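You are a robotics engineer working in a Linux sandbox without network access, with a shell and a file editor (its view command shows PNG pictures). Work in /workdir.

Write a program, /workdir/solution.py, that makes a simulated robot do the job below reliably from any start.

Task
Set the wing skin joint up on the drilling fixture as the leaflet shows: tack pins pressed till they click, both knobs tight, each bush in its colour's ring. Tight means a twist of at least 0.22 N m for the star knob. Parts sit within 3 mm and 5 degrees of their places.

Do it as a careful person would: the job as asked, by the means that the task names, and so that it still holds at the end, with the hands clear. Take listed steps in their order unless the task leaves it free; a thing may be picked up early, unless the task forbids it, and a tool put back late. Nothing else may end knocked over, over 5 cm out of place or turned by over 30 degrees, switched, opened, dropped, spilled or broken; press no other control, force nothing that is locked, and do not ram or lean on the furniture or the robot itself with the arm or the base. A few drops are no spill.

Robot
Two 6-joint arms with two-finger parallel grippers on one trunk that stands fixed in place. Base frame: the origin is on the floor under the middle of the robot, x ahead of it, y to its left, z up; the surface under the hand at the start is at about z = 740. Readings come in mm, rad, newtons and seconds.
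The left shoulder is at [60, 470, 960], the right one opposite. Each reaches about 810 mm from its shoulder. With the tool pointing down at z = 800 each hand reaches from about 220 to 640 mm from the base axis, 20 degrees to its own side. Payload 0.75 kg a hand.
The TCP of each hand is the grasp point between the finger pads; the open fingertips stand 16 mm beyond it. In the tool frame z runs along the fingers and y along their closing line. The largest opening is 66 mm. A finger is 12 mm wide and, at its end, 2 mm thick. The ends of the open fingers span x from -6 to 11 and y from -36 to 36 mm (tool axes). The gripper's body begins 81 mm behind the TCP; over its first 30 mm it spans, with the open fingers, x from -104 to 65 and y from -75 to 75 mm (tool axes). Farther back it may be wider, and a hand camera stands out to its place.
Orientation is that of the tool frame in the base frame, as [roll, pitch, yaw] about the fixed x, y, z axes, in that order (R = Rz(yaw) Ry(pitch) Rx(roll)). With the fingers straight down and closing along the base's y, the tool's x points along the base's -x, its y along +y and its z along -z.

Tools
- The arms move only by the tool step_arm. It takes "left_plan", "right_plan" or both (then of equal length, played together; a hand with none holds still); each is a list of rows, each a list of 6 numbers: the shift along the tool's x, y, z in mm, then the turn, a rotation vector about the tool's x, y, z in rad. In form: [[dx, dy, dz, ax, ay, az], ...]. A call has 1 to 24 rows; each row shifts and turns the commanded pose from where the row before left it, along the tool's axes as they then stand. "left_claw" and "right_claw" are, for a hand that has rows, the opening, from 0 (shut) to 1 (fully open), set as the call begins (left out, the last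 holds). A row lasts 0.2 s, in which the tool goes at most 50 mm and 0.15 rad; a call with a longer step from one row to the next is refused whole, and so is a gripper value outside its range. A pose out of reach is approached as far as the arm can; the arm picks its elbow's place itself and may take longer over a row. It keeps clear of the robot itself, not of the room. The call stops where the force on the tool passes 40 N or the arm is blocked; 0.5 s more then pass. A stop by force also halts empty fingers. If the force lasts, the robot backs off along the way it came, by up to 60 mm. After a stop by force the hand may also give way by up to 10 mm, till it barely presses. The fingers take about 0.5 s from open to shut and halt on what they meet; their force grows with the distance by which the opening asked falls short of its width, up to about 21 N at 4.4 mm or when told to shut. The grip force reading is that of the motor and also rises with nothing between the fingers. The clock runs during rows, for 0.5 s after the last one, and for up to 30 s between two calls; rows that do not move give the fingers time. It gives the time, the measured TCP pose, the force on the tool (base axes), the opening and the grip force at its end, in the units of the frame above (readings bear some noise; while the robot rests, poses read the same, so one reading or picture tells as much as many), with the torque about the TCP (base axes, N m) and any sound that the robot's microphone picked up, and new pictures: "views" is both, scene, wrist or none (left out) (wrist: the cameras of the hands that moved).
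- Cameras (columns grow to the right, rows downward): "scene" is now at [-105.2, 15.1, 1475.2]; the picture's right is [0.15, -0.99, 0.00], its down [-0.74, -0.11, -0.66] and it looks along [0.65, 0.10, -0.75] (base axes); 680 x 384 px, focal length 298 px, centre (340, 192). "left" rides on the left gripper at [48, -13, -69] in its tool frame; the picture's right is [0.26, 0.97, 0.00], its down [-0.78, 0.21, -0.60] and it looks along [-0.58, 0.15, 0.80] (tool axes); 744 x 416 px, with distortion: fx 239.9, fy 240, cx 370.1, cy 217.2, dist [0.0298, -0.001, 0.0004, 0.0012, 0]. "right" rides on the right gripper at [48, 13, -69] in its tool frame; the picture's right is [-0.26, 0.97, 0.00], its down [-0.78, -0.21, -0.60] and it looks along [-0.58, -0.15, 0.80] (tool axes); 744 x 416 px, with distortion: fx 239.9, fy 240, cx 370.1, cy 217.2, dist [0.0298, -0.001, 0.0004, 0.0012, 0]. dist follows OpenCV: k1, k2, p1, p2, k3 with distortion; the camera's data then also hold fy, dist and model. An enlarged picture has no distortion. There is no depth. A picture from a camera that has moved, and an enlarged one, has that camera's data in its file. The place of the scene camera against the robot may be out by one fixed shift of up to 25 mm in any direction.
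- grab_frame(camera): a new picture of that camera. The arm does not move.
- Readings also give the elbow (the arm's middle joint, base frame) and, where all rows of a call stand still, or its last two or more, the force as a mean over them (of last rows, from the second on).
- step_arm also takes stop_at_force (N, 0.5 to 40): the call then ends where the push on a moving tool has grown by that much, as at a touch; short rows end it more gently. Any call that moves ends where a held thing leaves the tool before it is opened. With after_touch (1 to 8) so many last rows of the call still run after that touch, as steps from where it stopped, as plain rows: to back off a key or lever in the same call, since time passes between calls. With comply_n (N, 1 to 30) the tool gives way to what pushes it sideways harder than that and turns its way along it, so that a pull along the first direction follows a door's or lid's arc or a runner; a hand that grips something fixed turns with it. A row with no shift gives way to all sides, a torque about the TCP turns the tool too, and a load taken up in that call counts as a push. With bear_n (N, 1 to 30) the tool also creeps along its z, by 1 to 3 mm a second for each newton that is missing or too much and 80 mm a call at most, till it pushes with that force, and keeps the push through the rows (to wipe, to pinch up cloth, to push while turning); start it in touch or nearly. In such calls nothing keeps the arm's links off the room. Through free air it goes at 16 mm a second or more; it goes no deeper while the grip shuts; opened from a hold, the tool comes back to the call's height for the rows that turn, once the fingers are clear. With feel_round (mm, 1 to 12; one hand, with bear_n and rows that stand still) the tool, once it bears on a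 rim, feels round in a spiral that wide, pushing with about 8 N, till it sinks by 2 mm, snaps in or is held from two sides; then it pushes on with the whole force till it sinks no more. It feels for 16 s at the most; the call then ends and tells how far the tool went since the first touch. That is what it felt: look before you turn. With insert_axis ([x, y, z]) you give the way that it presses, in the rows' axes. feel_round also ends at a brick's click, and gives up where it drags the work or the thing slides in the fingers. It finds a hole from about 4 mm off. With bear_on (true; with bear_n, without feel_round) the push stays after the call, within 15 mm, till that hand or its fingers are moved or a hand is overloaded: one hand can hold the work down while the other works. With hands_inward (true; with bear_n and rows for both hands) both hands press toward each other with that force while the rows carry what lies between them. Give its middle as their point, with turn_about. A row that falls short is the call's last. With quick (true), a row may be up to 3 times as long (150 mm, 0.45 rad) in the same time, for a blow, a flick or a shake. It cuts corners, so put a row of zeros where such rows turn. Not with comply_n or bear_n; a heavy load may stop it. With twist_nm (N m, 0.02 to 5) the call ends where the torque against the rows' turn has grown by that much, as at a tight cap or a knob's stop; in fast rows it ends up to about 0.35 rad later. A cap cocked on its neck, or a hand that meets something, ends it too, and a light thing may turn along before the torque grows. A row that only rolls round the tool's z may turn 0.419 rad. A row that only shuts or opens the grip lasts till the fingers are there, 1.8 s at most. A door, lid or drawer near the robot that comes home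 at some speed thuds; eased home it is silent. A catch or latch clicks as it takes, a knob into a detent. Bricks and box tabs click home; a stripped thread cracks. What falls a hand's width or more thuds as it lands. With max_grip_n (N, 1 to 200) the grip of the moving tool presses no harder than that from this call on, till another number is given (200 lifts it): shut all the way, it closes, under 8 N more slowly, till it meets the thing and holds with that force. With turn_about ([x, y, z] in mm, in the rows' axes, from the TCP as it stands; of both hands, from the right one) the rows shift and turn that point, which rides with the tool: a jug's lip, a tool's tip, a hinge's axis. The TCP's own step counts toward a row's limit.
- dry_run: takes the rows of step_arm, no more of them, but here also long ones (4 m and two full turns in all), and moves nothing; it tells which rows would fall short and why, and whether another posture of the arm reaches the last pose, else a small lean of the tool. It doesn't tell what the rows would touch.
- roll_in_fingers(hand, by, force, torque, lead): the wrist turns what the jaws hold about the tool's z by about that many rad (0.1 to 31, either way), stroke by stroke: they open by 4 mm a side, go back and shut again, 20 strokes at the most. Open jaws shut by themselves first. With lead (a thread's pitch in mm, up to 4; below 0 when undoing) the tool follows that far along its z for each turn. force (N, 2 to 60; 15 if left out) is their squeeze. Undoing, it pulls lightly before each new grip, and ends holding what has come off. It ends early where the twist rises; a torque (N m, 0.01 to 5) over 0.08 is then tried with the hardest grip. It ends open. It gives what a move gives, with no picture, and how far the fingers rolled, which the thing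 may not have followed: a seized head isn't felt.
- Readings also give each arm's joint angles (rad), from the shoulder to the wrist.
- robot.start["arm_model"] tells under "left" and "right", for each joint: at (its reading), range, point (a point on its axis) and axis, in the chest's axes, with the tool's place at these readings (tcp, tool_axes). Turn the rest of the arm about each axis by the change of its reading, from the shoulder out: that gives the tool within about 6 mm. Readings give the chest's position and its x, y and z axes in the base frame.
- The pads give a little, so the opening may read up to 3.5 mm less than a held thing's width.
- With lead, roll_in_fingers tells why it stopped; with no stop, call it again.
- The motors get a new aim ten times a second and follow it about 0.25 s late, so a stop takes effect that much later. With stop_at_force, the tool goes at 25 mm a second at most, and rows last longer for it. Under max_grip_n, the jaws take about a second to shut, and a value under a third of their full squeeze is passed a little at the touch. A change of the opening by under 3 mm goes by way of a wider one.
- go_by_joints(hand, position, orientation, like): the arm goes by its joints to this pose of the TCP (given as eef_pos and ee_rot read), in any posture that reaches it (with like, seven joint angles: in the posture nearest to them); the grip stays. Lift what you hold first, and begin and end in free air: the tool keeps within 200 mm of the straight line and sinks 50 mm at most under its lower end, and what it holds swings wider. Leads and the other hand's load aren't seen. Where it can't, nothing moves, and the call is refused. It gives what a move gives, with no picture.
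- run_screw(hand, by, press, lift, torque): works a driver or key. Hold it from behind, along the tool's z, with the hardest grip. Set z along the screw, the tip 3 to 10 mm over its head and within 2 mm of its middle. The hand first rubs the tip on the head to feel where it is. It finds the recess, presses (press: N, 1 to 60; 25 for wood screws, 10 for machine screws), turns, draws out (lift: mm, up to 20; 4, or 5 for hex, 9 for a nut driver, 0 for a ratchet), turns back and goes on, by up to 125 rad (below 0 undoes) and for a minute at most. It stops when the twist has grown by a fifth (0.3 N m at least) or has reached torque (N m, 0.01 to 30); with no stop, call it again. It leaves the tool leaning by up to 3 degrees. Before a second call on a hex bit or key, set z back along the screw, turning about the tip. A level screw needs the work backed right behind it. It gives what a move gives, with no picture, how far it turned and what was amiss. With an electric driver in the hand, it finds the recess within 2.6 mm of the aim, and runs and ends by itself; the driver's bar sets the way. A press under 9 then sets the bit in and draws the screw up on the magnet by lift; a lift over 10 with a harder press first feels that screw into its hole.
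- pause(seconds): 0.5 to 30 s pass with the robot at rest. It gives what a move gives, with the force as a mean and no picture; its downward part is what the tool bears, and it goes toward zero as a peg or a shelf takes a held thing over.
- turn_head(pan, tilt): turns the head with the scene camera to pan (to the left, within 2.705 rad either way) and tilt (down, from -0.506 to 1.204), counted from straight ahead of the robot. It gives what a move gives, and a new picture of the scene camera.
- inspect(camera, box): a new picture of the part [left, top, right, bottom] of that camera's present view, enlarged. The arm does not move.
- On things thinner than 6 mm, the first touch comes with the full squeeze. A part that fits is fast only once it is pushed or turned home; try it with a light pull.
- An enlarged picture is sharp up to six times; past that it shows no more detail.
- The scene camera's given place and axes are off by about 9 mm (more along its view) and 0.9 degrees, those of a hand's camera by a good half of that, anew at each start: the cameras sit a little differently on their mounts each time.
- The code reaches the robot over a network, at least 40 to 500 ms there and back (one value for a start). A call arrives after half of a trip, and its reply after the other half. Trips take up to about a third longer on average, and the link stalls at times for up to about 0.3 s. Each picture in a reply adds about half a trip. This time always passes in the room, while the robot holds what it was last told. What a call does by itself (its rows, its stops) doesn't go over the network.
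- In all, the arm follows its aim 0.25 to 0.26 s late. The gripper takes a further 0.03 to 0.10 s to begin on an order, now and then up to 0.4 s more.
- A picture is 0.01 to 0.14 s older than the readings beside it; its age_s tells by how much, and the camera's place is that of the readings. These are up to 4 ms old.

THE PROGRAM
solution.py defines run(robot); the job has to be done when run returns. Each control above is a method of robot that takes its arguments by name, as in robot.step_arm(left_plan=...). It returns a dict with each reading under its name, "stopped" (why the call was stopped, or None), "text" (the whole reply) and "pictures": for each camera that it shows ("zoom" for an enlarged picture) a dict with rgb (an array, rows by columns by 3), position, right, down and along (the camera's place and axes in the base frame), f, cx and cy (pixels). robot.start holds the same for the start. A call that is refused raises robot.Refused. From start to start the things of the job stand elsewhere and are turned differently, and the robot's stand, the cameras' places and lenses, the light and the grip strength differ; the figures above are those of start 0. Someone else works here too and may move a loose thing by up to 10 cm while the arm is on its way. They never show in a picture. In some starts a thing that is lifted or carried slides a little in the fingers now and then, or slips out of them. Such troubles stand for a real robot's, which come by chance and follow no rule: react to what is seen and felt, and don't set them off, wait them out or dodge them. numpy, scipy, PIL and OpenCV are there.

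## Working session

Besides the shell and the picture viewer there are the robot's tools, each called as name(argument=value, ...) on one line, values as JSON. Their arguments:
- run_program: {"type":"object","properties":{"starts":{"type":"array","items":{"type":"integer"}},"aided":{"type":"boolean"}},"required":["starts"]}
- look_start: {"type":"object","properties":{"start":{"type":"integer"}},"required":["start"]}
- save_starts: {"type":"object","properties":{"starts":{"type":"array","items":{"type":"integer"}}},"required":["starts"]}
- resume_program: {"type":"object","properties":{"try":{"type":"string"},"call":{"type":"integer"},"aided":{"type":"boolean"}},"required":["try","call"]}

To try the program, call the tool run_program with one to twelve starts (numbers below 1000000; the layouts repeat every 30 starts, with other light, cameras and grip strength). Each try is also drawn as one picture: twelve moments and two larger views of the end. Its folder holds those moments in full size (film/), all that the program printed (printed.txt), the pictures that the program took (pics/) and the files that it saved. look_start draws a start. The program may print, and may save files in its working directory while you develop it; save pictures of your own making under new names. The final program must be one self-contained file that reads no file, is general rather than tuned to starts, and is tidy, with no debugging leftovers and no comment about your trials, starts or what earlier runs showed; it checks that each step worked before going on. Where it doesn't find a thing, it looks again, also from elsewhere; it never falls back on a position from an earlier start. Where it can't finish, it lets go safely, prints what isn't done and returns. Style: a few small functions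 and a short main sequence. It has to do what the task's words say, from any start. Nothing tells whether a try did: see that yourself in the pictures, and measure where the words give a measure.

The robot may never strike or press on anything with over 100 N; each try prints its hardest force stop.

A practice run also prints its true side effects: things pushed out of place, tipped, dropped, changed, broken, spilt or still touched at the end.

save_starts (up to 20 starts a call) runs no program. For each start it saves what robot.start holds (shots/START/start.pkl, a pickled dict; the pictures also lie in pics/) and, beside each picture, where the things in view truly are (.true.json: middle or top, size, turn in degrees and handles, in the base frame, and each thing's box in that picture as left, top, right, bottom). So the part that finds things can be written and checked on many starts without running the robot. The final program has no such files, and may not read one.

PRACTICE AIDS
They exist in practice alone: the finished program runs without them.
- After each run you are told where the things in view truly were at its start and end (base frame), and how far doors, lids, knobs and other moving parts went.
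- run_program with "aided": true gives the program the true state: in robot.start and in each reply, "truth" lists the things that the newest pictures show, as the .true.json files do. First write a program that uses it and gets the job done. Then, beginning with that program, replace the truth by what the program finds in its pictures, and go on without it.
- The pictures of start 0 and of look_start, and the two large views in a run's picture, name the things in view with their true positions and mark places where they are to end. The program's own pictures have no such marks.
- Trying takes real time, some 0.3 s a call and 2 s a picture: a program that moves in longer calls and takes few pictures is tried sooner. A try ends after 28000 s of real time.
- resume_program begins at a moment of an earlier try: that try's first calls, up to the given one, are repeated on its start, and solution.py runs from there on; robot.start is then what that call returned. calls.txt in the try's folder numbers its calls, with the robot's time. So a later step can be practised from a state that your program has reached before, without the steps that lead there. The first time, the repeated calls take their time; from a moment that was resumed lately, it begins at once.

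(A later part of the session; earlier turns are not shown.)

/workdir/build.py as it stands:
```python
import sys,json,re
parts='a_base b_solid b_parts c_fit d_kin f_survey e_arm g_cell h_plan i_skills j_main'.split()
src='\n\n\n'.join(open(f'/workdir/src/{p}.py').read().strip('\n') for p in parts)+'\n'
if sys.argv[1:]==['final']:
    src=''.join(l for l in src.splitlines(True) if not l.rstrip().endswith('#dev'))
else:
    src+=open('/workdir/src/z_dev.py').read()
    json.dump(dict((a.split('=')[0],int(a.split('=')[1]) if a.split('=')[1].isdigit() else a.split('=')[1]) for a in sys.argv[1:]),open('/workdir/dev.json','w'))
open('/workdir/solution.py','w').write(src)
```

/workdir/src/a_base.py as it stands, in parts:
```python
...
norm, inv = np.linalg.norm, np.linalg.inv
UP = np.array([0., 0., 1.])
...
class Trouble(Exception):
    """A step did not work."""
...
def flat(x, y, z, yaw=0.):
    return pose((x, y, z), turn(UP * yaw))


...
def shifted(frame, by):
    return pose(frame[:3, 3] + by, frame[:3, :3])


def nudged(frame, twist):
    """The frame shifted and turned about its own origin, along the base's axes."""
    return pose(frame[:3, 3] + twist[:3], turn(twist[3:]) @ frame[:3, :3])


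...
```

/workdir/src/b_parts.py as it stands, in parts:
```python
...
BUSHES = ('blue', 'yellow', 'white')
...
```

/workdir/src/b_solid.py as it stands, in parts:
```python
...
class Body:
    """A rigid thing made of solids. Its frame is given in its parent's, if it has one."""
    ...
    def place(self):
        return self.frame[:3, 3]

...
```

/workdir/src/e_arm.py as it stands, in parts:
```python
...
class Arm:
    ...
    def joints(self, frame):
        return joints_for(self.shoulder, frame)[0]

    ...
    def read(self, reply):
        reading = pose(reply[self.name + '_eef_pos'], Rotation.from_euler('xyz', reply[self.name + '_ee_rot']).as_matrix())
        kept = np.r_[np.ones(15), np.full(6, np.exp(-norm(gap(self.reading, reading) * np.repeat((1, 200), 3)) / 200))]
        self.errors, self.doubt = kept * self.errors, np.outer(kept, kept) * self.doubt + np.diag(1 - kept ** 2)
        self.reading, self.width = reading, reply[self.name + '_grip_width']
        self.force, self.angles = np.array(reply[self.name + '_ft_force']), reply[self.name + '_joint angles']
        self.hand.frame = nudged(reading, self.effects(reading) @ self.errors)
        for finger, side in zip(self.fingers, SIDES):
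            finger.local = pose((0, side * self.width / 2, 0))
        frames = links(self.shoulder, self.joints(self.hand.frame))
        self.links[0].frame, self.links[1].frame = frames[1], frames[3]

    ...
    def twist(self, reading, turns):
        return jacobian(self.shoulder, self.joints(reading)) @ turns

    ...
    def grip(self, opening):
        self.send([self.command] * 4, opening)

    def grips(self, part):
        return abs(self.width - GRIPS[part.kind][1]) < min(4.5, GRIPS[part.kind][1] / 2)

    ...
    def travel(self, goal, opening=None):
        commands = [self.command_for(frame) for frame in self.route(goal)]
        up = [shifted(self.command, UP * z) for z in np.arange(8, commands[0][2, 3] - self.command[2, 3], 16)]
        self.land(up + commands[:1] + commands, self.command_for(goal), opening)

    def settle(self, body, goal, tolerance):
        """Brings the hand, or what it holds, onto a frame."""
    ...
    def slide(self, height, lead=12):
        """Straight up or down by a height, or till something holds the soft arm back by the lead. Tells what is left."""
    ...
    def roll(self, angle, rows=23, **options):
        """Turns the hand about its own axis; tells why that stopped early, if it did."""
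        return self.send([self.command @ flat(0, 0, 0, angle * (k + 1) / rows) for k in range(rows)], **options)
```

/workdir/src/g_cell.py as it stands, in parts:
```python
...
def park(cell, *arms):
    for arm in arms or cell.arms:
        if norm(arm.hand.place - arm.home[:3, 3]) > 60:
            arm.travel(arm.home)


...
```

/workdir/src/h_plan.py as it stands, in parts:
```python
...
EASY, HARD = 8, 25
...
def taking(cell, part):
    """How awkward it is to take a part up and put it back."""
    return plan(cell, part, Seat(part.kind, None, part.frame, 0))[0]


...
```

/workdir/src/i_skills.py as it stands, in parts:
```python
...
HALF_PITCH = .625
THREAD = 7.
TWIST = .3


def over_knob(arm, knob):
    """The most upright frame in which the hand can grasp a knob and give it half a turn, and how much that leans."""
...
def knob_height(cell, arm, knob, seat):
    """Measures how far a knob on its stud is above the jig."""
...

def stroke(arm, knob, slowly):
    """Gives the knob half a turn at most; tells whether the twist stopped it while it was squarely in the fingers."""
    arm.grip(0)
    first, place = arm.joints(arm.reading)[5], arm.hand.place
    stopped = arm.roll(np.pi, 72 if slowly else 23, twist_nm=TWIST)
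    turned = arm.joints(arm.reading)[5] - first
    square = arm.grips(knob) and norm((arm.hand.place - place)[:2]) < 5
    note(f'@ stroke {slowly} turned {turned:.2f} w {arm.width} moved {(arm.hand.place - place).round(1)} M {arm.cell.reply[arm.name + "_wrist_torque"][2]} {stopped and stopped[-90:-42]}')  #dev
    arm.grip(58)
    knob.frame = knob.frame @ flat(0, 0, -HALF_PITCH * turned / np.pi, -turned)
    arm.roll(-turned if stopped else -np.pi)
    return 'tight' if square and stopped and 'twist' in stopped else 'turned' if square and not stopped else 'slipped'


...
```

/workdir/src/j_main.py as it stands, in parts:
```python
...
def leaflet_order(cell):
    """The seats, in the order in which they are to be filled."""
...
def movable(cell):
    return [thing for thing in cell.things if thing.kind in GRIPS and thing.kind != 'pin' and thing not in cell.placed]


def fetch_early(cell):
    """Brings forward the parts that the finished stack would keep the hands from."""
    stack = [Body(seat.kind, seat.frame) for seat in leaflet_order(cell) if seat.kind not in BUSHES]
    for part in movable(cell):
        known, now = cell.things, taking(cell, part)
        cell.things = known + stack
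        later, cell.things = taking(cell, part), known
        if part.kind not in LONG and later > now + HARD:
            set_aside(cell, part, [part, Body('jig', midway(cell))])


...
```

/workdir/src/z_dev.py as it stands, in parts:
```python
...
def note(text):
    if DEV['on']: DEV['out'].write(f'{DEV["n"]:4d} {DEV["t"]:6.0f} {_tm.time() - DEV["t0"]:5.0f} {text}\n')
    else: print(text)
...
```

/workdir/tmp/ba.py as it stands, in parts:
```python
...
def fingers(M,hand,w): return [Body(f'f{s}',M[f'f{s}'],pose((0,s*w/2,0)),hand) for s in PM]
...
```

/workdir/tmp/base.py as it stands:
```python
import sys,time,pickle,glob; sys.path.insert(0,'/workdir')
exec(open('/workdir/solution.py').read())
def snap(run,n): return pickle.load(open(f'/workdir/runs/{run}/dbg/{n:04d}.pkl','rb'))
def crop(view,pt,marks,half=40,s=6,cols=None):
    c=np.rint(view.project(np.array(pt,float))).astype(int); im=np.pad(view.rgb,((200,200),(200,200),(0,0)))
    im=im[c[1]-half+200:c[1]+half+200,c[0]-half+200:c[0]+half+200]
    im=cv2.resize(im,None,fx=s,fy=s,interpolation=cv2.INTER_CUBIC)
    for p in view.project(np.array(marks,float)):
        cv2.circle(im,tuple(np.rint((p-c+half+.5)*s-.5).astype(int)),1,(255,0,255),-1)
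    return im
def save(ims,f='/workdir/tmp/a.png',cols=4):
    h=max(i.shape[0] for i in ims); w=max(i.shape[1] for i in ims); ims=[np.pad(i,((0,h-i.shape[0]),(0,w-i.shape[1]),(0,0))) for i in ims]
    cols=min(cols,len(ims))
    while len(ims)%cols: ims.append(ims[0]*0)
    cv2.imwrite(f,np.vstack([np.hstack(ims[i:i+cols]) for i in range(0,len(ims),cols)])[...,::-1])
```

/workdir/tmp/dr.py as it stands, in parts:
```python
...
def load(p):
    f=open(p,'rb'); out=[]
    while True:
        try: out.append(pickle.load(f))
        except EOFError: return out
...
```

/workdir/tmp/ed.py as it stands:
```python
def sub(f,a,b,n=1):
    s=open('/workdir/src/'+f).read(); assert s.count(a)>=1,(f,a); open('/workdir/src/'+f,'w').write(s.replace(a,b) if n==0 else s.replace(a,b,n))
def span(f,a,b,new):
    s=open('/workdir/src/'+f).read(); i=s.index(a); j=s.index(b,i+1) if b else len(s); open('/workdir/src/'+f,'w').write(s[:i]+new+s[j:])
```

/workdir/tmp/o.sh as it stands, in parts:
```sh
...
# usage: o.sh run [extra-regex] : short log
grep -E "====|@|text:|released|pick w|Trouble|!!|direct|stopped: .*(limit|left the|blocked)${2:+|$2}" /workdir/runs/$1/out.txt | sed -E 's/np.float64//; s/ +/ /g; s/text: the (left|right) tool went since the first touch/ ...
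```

```bash
cd /workdir && export OMP_NUM_THREADS=1; cat > tmp/tq.py <<'E'
import pickle,sys,numpy as np
for run in sys.argv[1:]:
    f=open(f'/workdir/runs/{run}/log.pkl','rb'); out=[]; prev=None
    while True:
        try: name,kw,rep,n=pickle.load(f)
        except EOFError: break
        if 'twist_nm' in kw and rep['stopped']:
            h='left' if 'left_plan' in kw else 'right'
            out.append(f"{prev[h+'_wrist_torque'][2]:.2f}>{rep[h+'_wrist_torque'][2]:.2f}/{rep[h+'_grip_width']:.0f}"); s=rep['stopped']
        if 'left_eef_pos' in rep: prev=rep
    print(run,' '.join(out[:16]))
print(s)
E
python tmp/tq.py 028_start6 028_start7 028_start9 028_start10; for s in 9 10; do echo == $s; grep -E "====|!!" runs/028_start$s/out.txt | sed -E 's/np.float64//; s/ +/ /g' | cut -c1-120 | awk '/tighten/{t++} t<1' ; done; ls runs/028_start7/state* | head -3; cat > tmp/x1.py <<'E'
exec(open('/workdir/tmp/base.py').read())
cell=pickle.load(open(sorted(glob.glob('runs/028_start7/state*'))[0],'rb'))
stack = [Body(seat.kind, seat.frame) for seat in leaflet_order(cell) if seat.kind not in BUSHES]
for part in movable(cell):
        known, now = cell.things, taking(cell, part)
        cell.things = known + stack
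        later, cell.things = taking(cell, part), known
        print(part.kind,part.place.round(),round(now,1),round(later,1))
E
python tmp/x1.py
```

```text
028_start6 -0.12>-0.24/36 -0.03>-0.21/36 -0.08>-0.43/35 -0.11>-0.21/35 -0.12>-0.45/35 0.04>-0.45/35 -0.06>-0.31/35 -0.13>-0.46/35 -0.15>-0.27/36 0.14>-0.25/35 -0.15>-0.41/36 0.13>-0.50/35 -0.12>-0.44/36 0.15>-0.32/32 -0.07>-0.46/35 -0.07>-0.33/36
028_start7 -0.06>-0.37/36 0.04>-0.18/35 0.13>-0.19/36 0.11>-0.20/36 0.12>-0.18/35 0.15>-0.32/36 0.20>-0.42/35 0.09>-0.24/36 0.16>-0.25/35 0.01>-0.55/35 0.16>-0.23/35 0.15>-0.41/36 0.08>-0.41/35 0.14>-0.44/35 0.10>-0.44/35 0.18>-0.31/35
028_start9 0.07>-0.36/35 0.18>-0.41/35 0.22>-0.22/35 0.04>-0.21/36 0.11>-0.20/36 0.10>-0.22/36 0.10>-0.29/36 0.11>-0.16/35 -0.08>-0.17/35 0.16>-0.36/35 0.08>-0.36/35 0.10>-0.19/35 -0.10>-0.39/35 0.11>-0.32/36 -0.02>-0.22/35 -0.04>-0.20/35
028_start10 -0.06>-0.14/35 0.03>-0.21/35 -0.03>-0.34/35 0.15>-0.33/35 0.17>-0.24/35 0.14>-0.37/36 0.12>-0.24/34 -0.07>-0.24/35 0.18>0.04/34 0.15>-0.22/35 0.12>-0.38/34 0.09>-0.12/35 -0.05>-0.28/35 -0.11>-0.21/36 0.11>-0.22/34 0.17>0.01/33
stopped in row 8 (right hand): the torque grew by the amount asked; the commanded pose is now the measured one
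== 9
 46 139 130 ==== stringer [333. -59. 740.] -> [ 454. -636. 740.] cost 0.2 ('right', (1.0), 20)
 65 191 166 ==== board [307. 230. 740.] -> [329. -6. 740.] cost 0.3 ('left', (1.0), 66)
 87 247 204 ==== board [329. -6. 740.] -> [494. -66. 752.] cost 1.6 ('right', (25.0), 66)
 113 308 252 ==== skin [508. 188. 740.] -> [329. -6. 740.] cost 3.1 ('left', (1.0), 20)
 134 361 288 ==== skin [329. -6. 740.] -> [456. -66. 768.] cost 0.4 ('right', (10.0), 20)
 161 425 340 ==== skin [612. 404. 740.] -> [329. 24. 740.] cost 0.3 ('left', (10.0), 20)
 182 480 381 ==== skin [329. 24. 740.] -> [532. -66. 768.] cost 7.2 ('right', (35.0), 20)
 210 548 442 ==== stringer [ 454. -636. 740.] -> [494. -66. 772.] cost 2.4 ('right', (20.0), 20)
 247 634 536 ==== pin [ 466. -426. 754.] -> [514. 34. 758.] cost 5.7 ('right', (40.0), 28.8)
 275 702 598 ==== pin [ 467. -477. 754.] -> [472. 34. 758.] cost 3.5 ('right', (35.0), 28.8)
 303 770 660 ==== pin [ 420. -427. 754.] -> [ 516. -166. 758.] cost 0.3 ('right', (5.0), 28.8)
 331 836 721 ==== pin [ 421. -478. 754.] -> [ 474. -166. 758.] cost 0.2 ('right', (1.0), 28.8)
 355 888 770 ==== spacer [ 380. -538. 740.] -> [ 495. -221. 776.] cost 0.3 ('right', (1.0), 38)
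 380 944 816 ==== spacer [ 359. -449. 740.] -> [329. -6. 740.] cost 0.4 ('right', (1.0), 38)
 400 991 854 ==== spacer [329. -6. 740.] -> [493. 89. 776.] cost 0.4 ('left', (10.0), 38)
 428 1059 911 ==== jig [ 491. -295. 740.] -> [494. -66. 800.] cost 5.1 ('right', (25.0), 66.0)
 466 1158 1026 ==== knob [ 296. -476. 740.] -> [ 495. -221. 819.] cost 0.4 ('right', (1.0), 53)
== 10
 48 137 124 ==== blue [573. -1. 740.] -> [391. 281. 740.] cost 7.1 ('left', (45.0), 36)
 71 197 168 ==== board [304. 239. 740.] -> [481. -19. 752.] cost 7.1 ('left', (35.0), 66)
 95 247 209 ==== skin [463. 433. 740.] -> [443. -19. 768.] cost 2.9 ('left', (25.0), 20)
 121 309 275 ==== skin [480. 216. 740.] -> [519. -19. 768.] cost 20.3 ('left', (45.0), 20)
 147 387 333 ==== stringer [305. -50. 740.] -> [481. -19. 772.] cost 4.2 ('right', (30.0), 20)
 187 478 422 ==== spacer [ 283. -379. 740.] -> [316. 11. 740.] cost 0.8 ('right', (5.0), 38)
 209 532 471 ==== pin [ 510. -416. 754.] -> [316. 11. 746.] cost 0.3 ('right', (5.0), 28.8)
 234 586 519 ==== pin [316. 11. 746.] -> [502. 81. 758.] cost 0.6 ('left', (15.0), 28.8)
 266 680 612 ==== pin [ 506. -365. 753.] -> [460. 81. 758.] cost 5.7 ('right', (40.0), 28.8)
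 297 755 682 ==== pin [ 460. -368. 753.] -> [ 502. -119. 758.] cost 0.7 ('right', (15.0), 28.8)
 325 813 734 ==== pin [ 463. -418. 754.] -> [ 460. -119. 758.] cost 0.2 ('right', (5.0), 28.8)
 352 862 779 ==== spacer [316. 11. 740.] -> [ 481. -174. 776.] cost 0.2 ('right', (5.0), 38)
 382 922 830 ==== spacer [ 649. -161. 740.] -> [316. 11. 740.] cost 5.2 ('right', (40.0), 38)
 403 970 867 ==== spacer [316. 11. 740.] -> [481. 136. 776.] cost 0.1 ('left', (1.0), 38)
 432 1039 926 ==== jig [ 447. -275. 740.] -> [481. -19. 800.] cost 5.3 ('right', (30.0), 66.0)
 472 1140 1034 ==== knob [ 283. -480. 740.] -> [ 481. -174. 819.] cost 0.5 ('right', (1.0), 53)
runs/028_start7/state0047_0.pkl
runs/028_start7/state0047_19.pkl
runs/028_start7/state0072_18.pkl
jig [ 469. -171.  740.] 1.0 1.6
stringer [353.  68. 740.] 0.2 0.2
board [309. 373. 740.] 1.0 1.0
skin [491. 312. 740.] 0.2 2.6
skin [522. 538. 740.] 0.3 0.3
knob [ 399. -433.  740.] 0.6 0.6
knob [316. 570. 740.] 0.7 0.7
spacer [ 307. -295.  740.] 0.9 0.9
spacer [ 680. -128.  740.] 6.0 6.0
blue [ 555. -234.  740.] 0.2 0.2
blue [618.  15. 740.] 11.2 24.2
yellow [ 657. -307.  740.] 0.5 0.5
yellow [ 437. -486.  740.] 0.4 0.4
white [ 676. -233.  740.] 1.5 1.5
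white [616. -79. 740.] 2.4 6.4
```

```bash
cd /workdir && export OMP_NUM_THREADS=1; cat > tmp/tq2.py <<'E'
import pickle,sys,numpy as np
run,a,b=sys.argv[1],int(sys.argv[2]),int(sys.argv[3])
f=open(f'/workdir/runs/{run}/log.pkl','rb')
while True:
    try: name,kw,rep,n=pickle.load(f)
    except EOFError: break
    if a<=n<=b and 'left_eef_pos' in rep:
        h=kw.get('hand') or ('left' if 'left_plan' in kw else 'right'); P=np.array(kw.get(h+'_plan',[[0]*6]))
        print(n,name[:4],len(P),'dz %.3f'%P[:,5].sum(),'row %.3f'%P[0,5],kw.get(h+'_claw',''),'q6',rep[h+'_joint angles'][5],'M',rep[h+'_wrist_torque'],'F',rep[h+'_ft_force'],'w',rep[h+'_grip_width'],(rep['stopped'] or '')[:18])
E
python tmp/tq2.py 028_start6 589 627 | grep -v 'dz -0.00\|dz 0.00[1-9]' | cut -c1-150
```

```text
589 step 4 dz 0.000 row 0.000 0.8787878787878788 q6 1.239 M [0.06, -0.11, 0.0] F [-6.2, -4.4, -0.4] w 58.6 
590 step 23 dz -3.142 row -0.137  q6 1.244 M [-0.08, 0.08, -0.11] F [2.8, 2.0, 0.3] w 58.6 
591 step 4 dz 0.000 row 0.000 0.0 q6 1.23 M [0.32, -0.44, -0.13] F [-1.9, 0.6, 0.7] w 35.4 
592 step 24 dz 1.047 row 0.044  q6 1.236 M [0.27, 0.15, 0.16] F [0.5, 0.9, 0.9] w 35.2 
593 step 24 dz 1.047 row 0.044  q6 1.239 M [0.42, 0.11, 0.17] F [3.5, 3.3, 0.2] w 35.2 
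594 step 24 dz 1.047 row 0.044  q6 1.236 M [0.13, 0.09, 0.16] F [6.2, 5.4, 0.1] w 35.6 
595 step 4 dz 0.000 row 0.000 0.8787878787878788 q6 1.237 M [0.1, -0.1, 0.0] F [-6.1, -4.6, -0.6] w 58.5 
596 step 23 dz -3.142 row -0.137  q6 1.25 M [0.07, -0.09, -0.12] F [-3.8, -2.1, -1.0] w 58.5 
597 step 6 dz 0.011 row 0.012  q6 1.312 M [0.0, -0.1, -0.07] F [-1.1, -0.2, -4.4] w 58.5 
600 step 22 dz 0.711 row 0.118  q6 1.3 M [-0.09, 0.09, 0.03] F [-0.4, 0.8, 3.0] w 58.5 
602 step 6 dz 0.000 row 0.000  q6 1.262 M [-0.09, 0.06, 0.01] F [3.2, 2.4, 2.9] w 58.5 
603 step 4 dz 0.000 row 0.000 0.0 q6 1.262 M [-0.1, -0.24, -0.12] F [-0.4, 1.0, 3.7] w 36.4 
604 step 24 dz 1.047 row 0.044  q6 1.26 M [-0.22, 0.21, -0.24] F [8.4, 4.7, 3.0] w 36.5 stopped in row 18 
605 go_b 1 dz 0.000 row 0.000  q6 1.258 M [-0.07, 0.12, 0.12] F [3.9, 2.4, 3.9] w 36.5 
606 step 4 dz 0.000 row -0.000 0.8787878787878788 q6 1.257 M [0.09, -0.02, 0.06] F [2.8, 0.1, 0.0] w 58.3 
607 step 23 dz -0.720 row -0.031  q6 1.255 M [0.05, -0.04, -0.06] F [1.2, 1.9, 1.1] w 58.3 
611 step 19 dz -0.287 row -0.097  q6 1.288 M [-0.11, 0.04, -0.06] F [0.4, 1.2, 2.4] w 58.3 
613 step 6 dz 0.000 row 0.000  q6 1.253 M [-0.11, 0.09, -0.07] F [1.2, 1.3, 3.0] w 58.3 
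614 step 4 dz 0.000 row 0.000 0.0 q6 1.248 M [0.08, 0.07, -0.03] F [-0.6, 0.7, 4.0] w 36.1 
615 step 24 dz 1.047 row 0.044  q6 1.25 M [-0.25, 0.15, -0.21] F [10.2, 6.3, 2.7] w 35.7 stopped in row 6 (
616 go_b 1 dz 0.000 row 0.000  q6 1.25 M [-0.02, -0.19, 0.04] F [-2.9, -0.6, 2.7] w 35.7 
617 step 4 dz 0.000 row -0.000 0.8787878787878788 q6 1.248 M [0.01, 0.07, 0.06] F [-2.0, 0.2, 2.1] w 58.7 
618 step 23 dz -0.221 row -0.010  q6 1.248 M [0.07, -0.1, -0.12] F [-3.2, -0.9, 0.7] w 58.7 
619 step 6 dz 0.012 row 0.013  q6 1.302 M [0.03, -0.15, 0.07] F [-0.5, -0.8, -4.7] w 58.7 
622 step 17 dz -0.025 row -0.029  q6 1.288 M [-0.11, 0.08, -0.08] F [1.5, 1.6, 4.0] w 58.7 
624 step 6 dz 0.000 row 0.000  q6 1.251 M [-0.14, 0.05, -0.1] F [2.1, 2.1, 3.2] w 58.7 
625 step 4 dz 0.000 row -0.000 0.0 q6 1.246 M [-0.23, 0.1, -0.08] F [5.2, 3.4, 5.2] w 36.4 
626 step 24 dz 1.047 row 0.044  q6 1.246 M [-0.23, 0.07, -0.43] F [8.5, 5.3, 2.9] w 35.3 stopped in row 6 (
627 go_b 1 dz 0.000 row 0.000  q6 1.246 M [-0.01, -0.2, 0.08] F [-2.4, 0.3, 2.4] w 35.3 
```

```bash
cd /workdir && export OMP_NUM_THREADS=1; python - <<'E'
exec(open('tmp/ed.py').read())
sub('i_skills.py','TWIST = .3\n','TWIST = .5  # as read at the wrist, whose own friction takes up to 0.2 of it\n')
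span('i_skills.py','def stroke',None,'''def wind_up(arm):
    """Turns on by small steps; tells whether the wrist has come to bear the full twist."""
    for _ in range(16):
        arm.roll(.025, 2)
        note(f'twist {arm.twisting:.2f} w {arm.width}')  #dev
        if arm.twisting > TWIST:
            return True
    return False


def stroke(arm, knob, slowly):
    """Gives the knob half a turn at most; tells whether it turned, is tight, or slipped in the fingers."""
    arm.grip(0)
    first, place = arm.joints(arm.reading)[5], arm.hand.place
    stopped = arm.roll(np.pi, 72 if slowly else 23, twist_nm=.25)
    tight = stopped and wind_up(arm)
    turned = (arm.joints(arm.reading)[5] - first + 1) % (2 * np.pi) - 1
    square = arm.grips(knob) and norm((arm.hand.place - place)[:2]) < 9
    note(f'@ stroke {slowly} turned {turned:.2f} w {arm.width} moved {(arm.hand.place - place).round(1)} M {arm.twisting:.2f} {bool(stopped)}')  #dev
    arm.grip(58)
    knob.frame = knob.frame @ flat(0, 0, -HALF_PITCH * turned / np.pi, -turned)
    arm.roll(-turned if stopped else -np.pi)
    return 'tight' if square and tight else 'turned' if square and not stopped else 'slipped'


def tighten(cell, knob, seat):
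    """Runs a knob down until it is seen to sit on the jig and has withstood the full twist."""
    arm = min(cell.arms, key=lambda arm: over_knob(arm, knob)[0])
    if over_knob(arm, knob)[1] is None:
        raise Trouble('the knob cannot be turned')
    park(cell, cell.arms[arm.side > 0])
    note(f'==== tighten lean {over_knob(arm, knob)[0]}')  #dev
    arm.travel(shifted(over_knob(arm, knob)[1], UP * 26), 58)
    height = knob_height(cell, arm, knob, seat)
    for _ in range(9):
        hand = over_knob(arm, knob)[1]
        arm.settle(arm.hand, shifted(hand, UP * 14), 1.3)
        arm.slide(hand[2, 3] - arm.hand.place[2])
        for count in range(5):
            outcome = stroke(arm, knob, slowly=height - count * HALF_PITCH < 1.5)
            if outcome != 'turned':
                break
        arm.slide(22, 30)
        height = knob_height(cell, arm, knob, seat)
        if outcome == 'tight' and height < 1.3:
            return
    raise Trouble('the knob does not get tight')
''')
sub('e_arm.py',"""        self.hand.frame = nudged(reading, self.effects""","""        self.twisting = -reading[:3, 2] @ reply[self.name + '_wrist_torque']
        self.hand.frame = nudged(reading, self.effects""")
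sub('j_main.py',' for seat in leaflet_order(cell) if seat.kind not in BUSHES]',' for seat in leaflet_order(cell)]')
sub('j_main.py','later > now + HARD','later > now + EASY')
E
python build.py; python tmp/x1.py | grep -E 'blue|white'
```

```text
blue [ 555. -234.  740.] 0.2 0.2
blue [618.  15. 740.] 11.2 24.2
white [ 676. -233.  740.] 1.5 1.5
white [616. -79. 740.] 2.4 6.4
```

run_program(starts=[11,12,13,16])

```text
start 11: the program ran to its end; ended at 2548 s after 907 calls; force stops 0; side effects: none; picture: runs/029_start11/film.png
truly, at the start (base frame, mm): backing board middle [301.0, 354.0, 748.0], turned -90.0 degrees; skin panel middle [471.0, 302.0, 752.0], turned 0.0 degrees; skin panel middle [549.0, 422.0, 752.0], turned 179.0 degrees; primed splice stringer middle [299.0, 46.0, 752.0], turned 99.0 degrees; drill jig bar middle [379.0, -199.0, 746.0], turned -2.0 degrees; blue slip bush middle [326.0, -506.0, 761.0], turned -8.0 degrees; blue slip bush middle [598.0, -127.0, 761.0], turned 135.0 degrees; yellow slip bush middle [326.0, -417.0, 761.0], turned -110.0 degrees; yellow slip bush middle [720.0, -278.0, 761.0], turned 29.0 degrees; white slip bush middle [633.0, -180.0, 761.0], turned -44.0 degrees; white slip bush middle [541.0, -71.0, 761.0], turned -143.0 degrees; brass spacer middle [301.0, -339.0, 752.0], turned -114.0 degrees; brass spacer middle [685.0, -323.0, 752.0], turned -141.0 degrees; copper tack pin middle [374.0, -307.0, 784.0], turned -83.0 degrees; copper tack pin middle [380.0, -357.0, 784.0], turned -83.0 degrees; copper tack pin middle [420.0, -302.0, 784.0], turned -83.0 degrees
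truly, at the end (base frame, mm): backing board middle [450.0, 41.0, 760.0], turned -90.0 degrees; skin panel middle [488.0, 40.0, 780.0], turned -90.0 degrees; skin panel middle [412.0, 40.0, 780.0], turned 90.0 degrees; primed splice stringer middle [451.0, 40.0, 784.0], turned 90.0 degrees; drill jig bar middle [450.0, 40.0, 806.0], turned 90.0 degrees; blue slip bush middle [467.0, -9.0, 805.0], turned 99.0 degrees; blue slip bush middle [435.0, 91.0, 805.0], turned 121.0 degrees; yellow slip bush middle [434.0, -10.0, 805.0], turned -19.0 degrees; yellow slip bush middle [467.0, 90.0, 805.0], turned 29.0 degrees; white slip bush middle [435.0, 41.0, 805.0], turned -15.0 degrees; white slip bush middle [466.0, 40.0, 805.0], turned -171.0 degrees; brass spacer middle [450.0, -115.0, 788.0], turned -76.0 degrees; brass spacer middle [450.0, 195.0, 788.0], turned -114.0 degrees; copper tack pin middle [471.0, -60.0, 788.0], turned -46.0 degrees; copper tack pin middle [429.0, -60.0, 789.0], turned -48.0 degrees; copper tack pin middle [471.0, 140.0, 788.0], turned -16.0 degrees

start 12: the program ran to its end; ended at 1250 s after 523 calls; force stops 0; side effects: none; picture: runs/029_start12/film.png
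truly, at the start (base frame, mm): backing board middle [296.0, 386.0, 748.0], turned -90.0 degrees; skin panel middle [616.0, 327.0, 752.0], turned -15.0 degrees; skin panel middle [445.0, 562.0, 752.0], turned 67.0 degrees; primed splice stringer middle [376.0, 116.0, 752.0], turned -91.0 degrees; drill jig bar middle [458.0, -130.0, 746.0], turned -1.0 degrees; blue slip bush middle [481.0, -191.0, 761.0], turned 31.0 degrees; blue slip bush middle [785.0, -336.0, 761.0], turned 149.0 degrees; yellow slip bush middle [564.0, -223.0, 761.0], turned -134.0 degrees; yellow slip bush middle [332.0, -223.0, 761.0], turned 1.0 degrees; white slip bush middle [342.0, -411.0, 761.0], turned 134.0 degrees; white slip bush middle [554.0, -441.0, 761.0], turned 3.0 degrees; brass spacer middle [289.0, -217.0, 752.0], turned -37.0 degrees; brass spacer middle [288.0, -360.0, 752.0], turned 164.0 degrees; copper tack pin middle [430.0, -279.0, 784.0], turned -92.0 degrees; copper tack pin middle [429.0, -329.0, 784.0], turned -92.0 degrees; copper tack pin middle [476.0, -281.0, 784.0], turned -92.0 degrees
truly, at the end (base frame, mm): backing board middle [500.0, 89.0, 760.0], turned -90.0 degrees; skin panel middle [539.0, 90.0, 780.0], turned -90.0 degrees; skin panel middle [462.0, 90.0, 780.0], turned 90.0 degrees; primed splice stringer middle [501.0, 90.0, 784.0], turned -90.0 degrees; drill jig bar middle [458.0, -130.0, 746.0], turned -1.0 degrees; blue slip bush middle [481.0, -191.0, 761.0], turned 31.0 degrees; blue slip bush middle [785.0, -336.0, 761.0], turned 149.0 degrees; yellow slip bush middle [564.0, -223.0, 761.0], turned -134.0 degrees; yellow slip bush middle [332.0, -223.0, 761.0], turned 1.0 degrees; white slip bush middle [342.0, -411.0, 761.0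], turned 134.0 degrees; white slip bush middle [554.0, -441.0, 761.0], turned 3.0 degrees; brass spacer middle [500.0, -65.0, 788.0], turned -89.0 degrees; brass spacer middle [500.0, 244.0, 788.0], turned -119.0 degrees; copper tack pin middle [521.0, -10.0, 788.0], turned -173.0 degrees; copper tack pin middle [479.0, -10.0, 788.0], turned -32.0 degrees; copper tack pin middle [521.0, 190.0, 788.0], turned -30.0 degrees
Not done: jig, knob, knob, yellow, yellow, blue, blue, white, white (the jig is out of reach).

start 13: the program ran to its end; ended at 971 s after 436 calls; force stops 0; side effects: none; picture: runs/029_start13/film.png
truly, at the start (base frame, mm): backing board middle [369.0, 347.0, 748.0], turned -84.0 degrees; skin panel middle [583.0, 398.0, 752.0], turned 6.0 degrees; skin panel middle [532.0, 578.0, 752.0], turned 140.0 degrees; primed splice stringer middle [357.0, 66.0, 752.0], turned -84.0 degrees; drill jig bar middle [466.0, -166.0, 746.0], turned 0.0 degrees; blue slip bush middle [740.0, -407.0, 761.0], turned -22.0 degrees; blue slip bush middle [340.0, -428.0, 761.0], turned -22.0 degrees; yellow slip bush middle [387.0, -439.0, 761.0], turned 128.0 degrees; yellow slip bush middle [605.0, -408.0, 761.0], turned 65.0 degrees; white slip bush middle [383.0, -510.0, 761.0], turned 99.0 degrees; white slip bush middle [482.0, -103.0, 761.0], turned 102.0 degrees; brass spacer middle [392.0, -249.0, 752.0], turned 172.0 degrees; brass spacer middle [341.0, -233.0, 752.0], turned -30.0 degrees; copper tack pin middle [452.0, -246.0, 784.0], turned -98.0 degrees; copper tack pin middle [446.0, -296.0, 784.0], turned -98.0 degrees; copper tack pin middle [498.0, -253.0, 784.0], turned -98.0 degrees
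truly, at the end (base frame, mm): backing board middle [499.0, 89.0, 760.0], turned -90.0 degrees; skin panel middle [538.0, 90.0, 780.0], turned -90.0 degrees; skin panel middle [461.0, 90.0, 780.0], turned 90.0 degrees; primed splice stringer middle [500.0, 89.0, 784.0], turned -90.0 degrees; drill jig bar middle [466.0, -166.0, 746.0], turned 0.0 degrees; blue slip bush middle [740.0, -407.0, 761.0], turned -22.0 degrees; blue slip bush middle [340.0, -428.0, 761.0], turned -22.0 degrees; yellow slip bush middle [387.0, -439.0, 761.0], turned 128.0 degrees; yellow slip bush middle [605.0, -408.0, 761.0], turned 65.0 degrees; white slip bush middle [383.0, -510.0, 761.0], turned 99.0 degrees; white slip bush middle [482.0, -103.0, 761.0], turned 102.0 degrees; brass spacer middle [330.0, -33.0, 751.0], turned 89.0 degrees; brass spacer middle [341.0, -233.0, 752.0], turned -30.0 degrees; copper tack pin middle [452.0, -246.0, 784.0], turned -98.0 degrees; copper tack pin middle [446.0, -296.0, 784.0], turned -98.0 degrees; copper tack pin middle [521.0, 190.0, 789.0], turned -4.0 degrees
Not done: pin, pin, pin, spacer, spacer, jig, knob, knob, yellow, yellow, blue, blue, white, white (the left hand does not get to its place).

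start 16: the program ran to its end; ended at 356 s after 142 calls; force stops 0; side effects: none; picture: runs/029_start16/film.png
truly, at the start (base frame, mm): backing board middle [387.0, 272.0, 748.0], turned -100.0 degrees; skin panel middle [600.0, 219.0, 752.0], turned 178.0 degrees; skin panel middle [586.0, 449.0, 752.0], turned 105.0 degrees; primed splice stringer middle [405.0, -33.0, 752.0], turned -88.0 degrees; drill jig bar middle [529.0, -288.0, 746.0], turned -1.0 degrees; blue slip bush middle [677.0, -76.0, 761.0], turned -172.0 degrees; blue slip bush middle [401.0, -443.0, 761.0], turned 84.0 degrees; yellow slip bush middle [449.0, -506.0, 761.0], turned 62.0 degrees; yellow slip bush middle [537.0, -204.0, 761.0], turned 88.0 degrees; white slip bush middle [554.0, -485.0, 761.0], turned 56.0 degrees; white slip bush middle [384.0, -369.0, 761.0], turned -19.0 degrees; brass spacer middle [337.0, -76.0, 752.0], turned 112.0 degrees; brass spacer middle [339.0, -380.0, 752.0], turned 18.0 degrees; copper tack pin middle [458.0, -367.0, 784.0], turned -90.0 degrees; copper tack pin middle [458.0, -417.0, 784.0], turned -90.0 degrees; copper tack pin middle [504.0, -367.0, 784.0], turned -90.0 degrees
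truly, at the end (base frame, mm): backing board middle [387.0, 272.0, 748.0], turned -100.0 degrees; skin panel middle [600.0, 219.0, 752.0], turned 178.0 degrees; skin panel middle [586.0, 449.0, 752.0], turned 105.0 degrees; primed splice stringer middle [508.0, -580.0, 752.0], turned 179.0 degrees; drill jig bar middle [529.0, -288.0, 746.0], turned -1.0 degrees; blue slip bush middle [677.0, -76.0, 761.0], turned -172.0 degrees; blue slip bush middle [401.0, -443.0, 761.0], turned 84.0 degrees; yellow slip bush middle [449.0, -506.0, 761.0], turned 62.0 degrees; yellow slip bush middle [537.0, -204.0, 761.0], turned 88.0 degrees; white slip bush middle [554.0, -485.0, 761.0], turned 56.0 degrees; white slip bush middle [384.0, -369.0, 761.0], turned -19.0 degrees; brass spacer middle [386.0, -130.0, 752.0], turned 97.0 degrees; brass spacer middle [339.0, -380.0, 752.0], turned 18.0 degrees; copper tack pin middle [458.0, -367.0, 784.0], turned -90.0 degrees; copper tack pin middle [458.0, -417.0, 784.0], turned -90.0 degrees; copper tack pin middle [504.0, -367.0, 784.0], turned -90.0 degrees
Not done: board, skin, skin, stringer, pin, pin, pin, pin, spacer, spacer, jig, knob, knob, yellow, yellow, blue, blue, white, white (the board is out of reach).
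```

View /workdir/runs/029_start11/film.png

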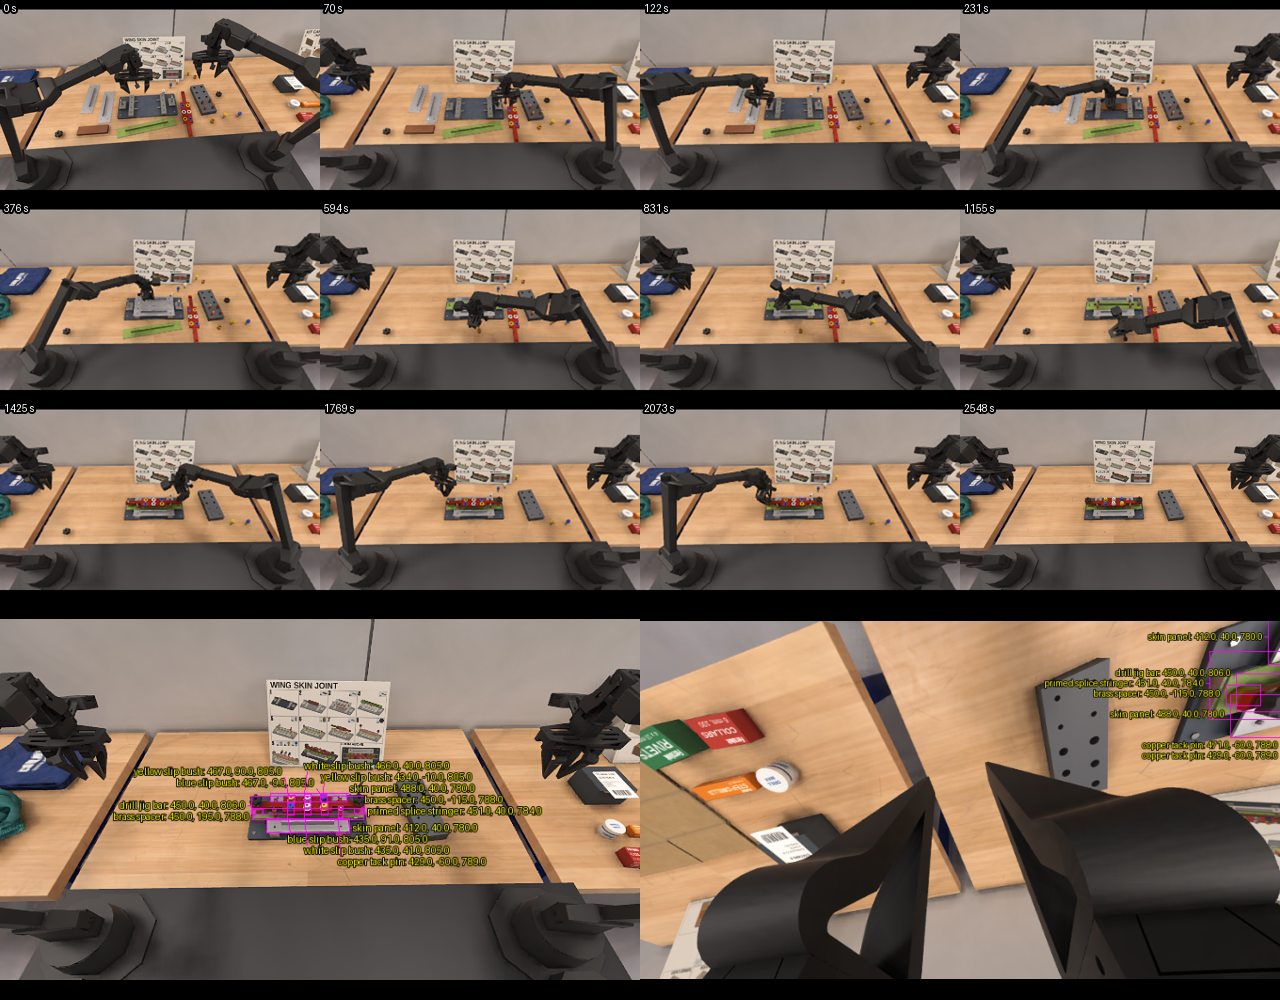

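```bash
cd /workdir; cat > tmp/s.sh <<'E'
#!/bin/bash
# usage: s.sh run [regex] [from] [to]
grep -E "${2:-====|!!}" /workdir/runs/$1/out.txt | awk "\$1>=${3:-0} && \$1<=${4:-99999}" | sed -E 's/np.float64//; s/ +/ /g; s/text: the (left|right) tool went since the first touch/went/' | cut -c1-${W:-125} | awk "NR<=${N:-45}"
E
bash tmp/s.sh 029_start11 '!!|twist|stroke True|@ knob' | cut -c1-90; echo; bash tmp/s.sh 029_start12 '====|!!|direct' 440 | head; echo; bash tmp/s.sh 029_start13 '====|!!' 160 | head -12; echo; bash tmp/s.sh 029_start16 '====|!!|direct' | head
```

```text
 175 490 382 !! the spacer is not where it was
 232 632 478 !! the pin has not stayed in its seat
 248 670 514 !! the pin is not where it was
 384 1026 786 !! the spacer is not where it was
 537 1419 1113 @ knob [-0.3 -0.9 6.7] 0.60 hand [ 1.4 -1. 45.1]
 564 1518 1168 @ knob [-0. -1. 3.4] 0.67 hand [-0.6 -0.4 35.7]
 586 1613 1231 @ stroke True turned 3.13 w 35.7 moved [-2.1 8.8 -0.3] M 0.20 False
 591 1623 1239 @ knob [-0.2 -1.2 0.5] 0.68 hand [-1.4 -1. 35.4]
 600 1660 1268 @ stroke True turned 3.13 w 36.3 moved [-0.6 1. -0.4] M 0.17 False
 606 1688 1294 @ stroke True turned 3.13 w 36.2 moved [-1.5 5.5 -0.7] M 0.12 False
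 612 1712 1316 twist 0.47 w 35.3
 613 1713 1318 twist 0.49 w 35.3
 614 1714 1320 twist 0.50 w 35.3
 615 1716 1321 twist 0.50 w 35.3
 615 1716 1321 @ stroke True turned 1.11 w 35.3 moved [-2.3 0.4 -0.2] M 0.50 True
 620 1725 1328 @ knob [-0.3 -1.2 -0.6] 0.70 hand [ 3.4 -2.4 36.9]
 652 1809 1386 @ knob [-0.9 0.2 7.5] 0.67 hand [ 0.2 0.7 46.2]
 678 1904 1446 @ knob [-0.9 0.1 4.5] 0.65 hand [-1.4 -1.5 40.7]
 705 2007 1524 @ knob [-0.9 0.1 1.3] 0.65 hand [-0.4 -2. 39. ]
 712 2038 1550 @ stroke True turned 3.13 w 36.3 moved [ 0.7 2.7 -1.4] M 0.22 False
 718 2066 1581 @ stroke True turned 3.12 w 36.0 moved [ 1.2 3.2 -0.5] M 0.18 False
 724 2083 1600 twist 0.41 w 35.4
 725 2084 1602 twist 0.55 w 35.4
 725 2084 1602 @ stroke True turned 0.48 w 35.4 moved [0.7 1.7 0. ] M 0.55 True
 730 2094 1610 @ knob [-0.6 -0.1 -0.5] 0.80 hand [ 1. -2.6 38.5]

 452 1073 813 direct inf stop-over 0.6
 452 1073 813 ==== spacer [ 285. -368. 740.] -> [337. -11. 740.] cost 0.5 ('right', (1.0), 38)
 472 1121 850 ==== spacer [337. -11. 740.] -> [503. 234. 776.] cost 0.2 ('left', (1.0), 38)
 500 1188 911 direct inf stop-over inf
 500 1188 911 ==== jig [ 458. -140. 740.] -> [502. 79. 800.] cost inf None
 500 1188 911 !! the jig is out of reach
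 508 1210 933 direct inf stop-over inf
 508 1210 933 ==== jig [ 457. -140. 740.] -> [502. 79. 800.] cost inf None
 508 1210 933 !! the jig is out of reach
 511 1210 946 direct inf stop-over inf

 172 402 330 ==== spacer [ 389. -230. 740.] -> [325. -9. 740.] cost 0.2 ('right', (1.0), 38)
 193 454 362 ==== pin [ 496. -232. 754.] -> [325. -9. 746.] cost 0.2 ('right', (1.0), 28.8)
 226 536 428 !! the pin has not stayed in its seat
 234 552 442 ==== pin [322. -13. 744.] -> [509. 212. 758.] cost 0.3 ('left', (10.0), 28.8)
 262 613 485 ==== spacer [318. -24. 751.] -> [325. -9. 740.] cost 6.8 ('left', (50.0), 38)
 284 666 522 ==== spacer [325. -9. 740.] -> [325. 51. 740.] cost 0.2 ('left', (5.0), 38)
 287 677 531 !! the spacer is not where it was
 295 695 550 ==== spacer [335. -15. 750.] -> [325. -9. 740.] cost 6.2 ('left', (50.0), 38)
 314 731 568 !! the left hand does not get to its place
 323 750 586 ==== spacer [335. -15. 751.] -> [325. -9. 740.] cost 9.1 ('left', (50.0), 38)
 344 784 603 !! the left hand does not get to its place
 353 803 624 ==== spacer [335. -15. 751.] -> [325. -9. 740.] cost 6.2 ('left', (50.0), 38)

 48 144 125 direct inf stop-over inf
 48 144 125 ==== stringer [419. -30. 740.] -> [ 524. -576. 740.] cost 0.3 ('right', (5.0), 20)
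 68 200 167 direct inf stop-over inf
 68 200 167 ==== spacer [351. -73. 740.] -> [ 399. -126. 740.] cost 0.2 ('right', (1.0), 38)
 87 249 202 direct inf stop-over inf
 87 249 202 ==== board [400. 275. 740.] -> [564. -6. 752.] cost inf None
 87 249 202 !! the board is out of reach
 103 272 239 direct inf stop-over inf
 103 272 239 ==== board [400. 276. 740.] -> [564. -6. 752.] cost inf None
 103 272 239 !! the board is out of reach
```

```bash
cd /workdir && N=70 bash tmp/s.sh 029_start13 '.' 203 345 | grep -v 'check\|anchor\|maybe' | cut -c1-135; ls runs/029_start13/dbg/*.jpg | tr '\n' ' ' | sed 's#runs/029_start13/dbg/##g' | cut -c 250-520
```

```text
 207 484 384 look pin 0.69/139 fixture 0.89/81 skin 1.00/86 |x| 1.7
 207 484 384 in hand [ 0.683 -0.082 -1.024 0.003 0.006 -0. ] hand [-0.147 -0.006 0.668 -0.002 0.004 -0.001]
 207 484 384 settle pin off 3.64 miss [ 2.8 2.3 -6.9] [ 17. -16. -2.]
 208 489 386 settle pin off 1.60 miss [ 1.2 -1.1 -1.2] [ 7. -6. -5.]
 209 493 389 settle pin off 0.57 miss [-0.5 -0.3 0.7] [ 3. -6. -2.]
 213 496 394 look pin 0.70/134 fixture 0.82/83 skin 1.00/95 |x| 2.7
 213 496 394 in hand [ 3.351 -0.456 -0.397 0.016 0.075 -0.003] hand [-0.081 0.096 0.437 -0.002 0.004 0.001]
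 213 496 394 @ pushed 0 s -1.8 l [-0.1 -0.1] z [18.8 18.8] roll 0.03 -0.06 F [-1.9 -1.3 12. ]
 214 514 407 went: [-3.0, -3.5, -7.4]
 218 516 412 look pin 0.36/56 fixture 0.86/82 skin 1.00/93 |x| 1.7
 218 516 412 again ((0.3836477987421384), 61)
 218 516 413 again ((0.3836477987421384), 61)
 218 516 413 again ((0.5586206896551724), 81)
 218 516 413 in hand [ 1.225 -0.172 -7.895 0.012 0.078 -0.001] hand [ 0.232 -0.108 0.237 0.001 0.003 -0.001]
 218 516 413 @ pushed 9 s -1.4 l [0.2 0.2] z [18.4 18.4] roll 0.04 -0.11 F [-1.4 -0.5 12.4]
 219 528 421 stopped: stopped in row 2 (right hand): it sank and bears again, or is held from two sides; the commanded pose i
 219 528 421 went: [2.1, -2.0, -19.1]
 220 529 422 @ pushed 10 s -2.7 l [3.1 3.1] z [-1.2 -1.2] roll 0.04 -0.11 F [-0.2 -2. 3.9]
 226 536 428 look pin 0.78/172 fixture 0.94/79 skin 1.00/82 |x| 4.5
 226 536 428 released pin 0.78 off [-2.948 -3.916 -2.176 0.03 0.017 0. ]
 226 536 428 !! the pin has not stayed in its seat
 234 552 440 find spacer 0.56 (array([318.5, -12.2, 751. ]), array([0.07, 1. , 0.01]))
 234 552 442 ==== pin [322. -13. 744.] -> [509. 212. 758.] cost 0.3 ('left', (10.0), 28.8)
 237 568 449 look pin 0.68/133 |x| 1.0
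 237 568 449 settle palm off 1.91 miss [ 1. -1.6 -7.2] [-12. 5. 1.]
 238 572 450 settle palm off 1.36 miss [ 0.3 -1.3 1.7] [-13. 1. -1.]
 242 579 453 pick width 11.6 miss [ 2.998 -2.808 1.394 -0.015 -0.003 0.005]
 248 590 462 look pin 0.79/149 fixture 0.81/273 skin 0.95/249 skin 0.96/259 stringer 0.98/649 |x| 4.0
 248 590 462 in hand [-2.046 0.543 -2.823 -0.013 -0.037 0.001] hand [ 0.156 0.662 -0.607 0. -0.001 -0.001]
 248 590 462 settle pin off 1.47 miss [ 0.8 -1.2 -9.2] [-7. 28. 2.]
 249 595 465 settle pin off 0.93 miss [-0.4 0.8 0.8] [-2. 19. 5.]
 254 600 471 look pin 0.84/125 fixture 0.86/404 skin 0.95/252 skin 0.97/173 stringer 0.97/611 |x| 2.8
 254 600 471 in hand [ 2.331 0.168 -0.75 -0.007 0.053 0.003] hand [ 0.169 0.23 0.438 -0. -0.002 0.002]
 254 600 471 @ pushed 0 s -0.6 l [0.9 0.9] z [4. 4.] roll -0.02 0.02 F [-1.1 -2. 11.9]
 255 606 475 stopped: stopped in row 2 (left hand): it sank and bears again, or is held from two sides; the commanded pose is
 255 606 475 went: [-0.3, 0.3, -3.2] / heard: snap
 262 613 482 look pin 0.80/170 fixture 0.86/408 skin 0.96/253 skin 0.97/287 stringer 0.95/626 |x| 2.1
 262 613 482 released pin 0.80 off [-0.828 0.326 0.892 0.009 0.025 0. ]
 262 613 484 direct inf stop-over 0.5
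 262 613 485 ==== spacer [318. -24. 751.] -> [325. -9. 740.] cost 6.8 ('left', (50.0), 38)
 265 627 492 look spacer 0.49/77 |x| 1.8
 265 627 492 settle palm off 6.62 miss [ 6.5 -1.5 -5.6] [-35. -5. 14.]
 266 631 494 settle palm off 1.35 miss [ 0. -1.3 1.9] [-17. -12. 15.]
 271 640 498 pick width 20.5 miss [-0.875 -0.501 2.094 -0.017 -0.008 0.015]
 277 654 512 look spacer 0.60/87 |x| 1.0
 277 654 512 in hand [-0.002 0.278 0.078 0.008 0.007 -0.007] hand [ 0. 0. 0. 0. -0. 0.]
 277 654 512 settle spacer off 6.23 miss [ 1.7 -6. -3.7] [ -5. -23. 3.]
 278 658 514 settle spacer off 2.28 miss [-0.3 2.3 0.2] [-3. -6. 2.]
pg 0157.jpg 0167.jpg 0172.jpg 0177.jpg 0187.jpg 0193.jpg 0196.jpg 0207.jpg 0213.jpg 0218.jpg 0226.jpg 0237.jpg 0248.jpg 0254.jpg 0262.jpg 0265.jpg 0277.jpg 0284.jpg 0287.jpg 0301.jpg 0329.jpg 0359.jpg 0386.jpg 0414.jpg 
```

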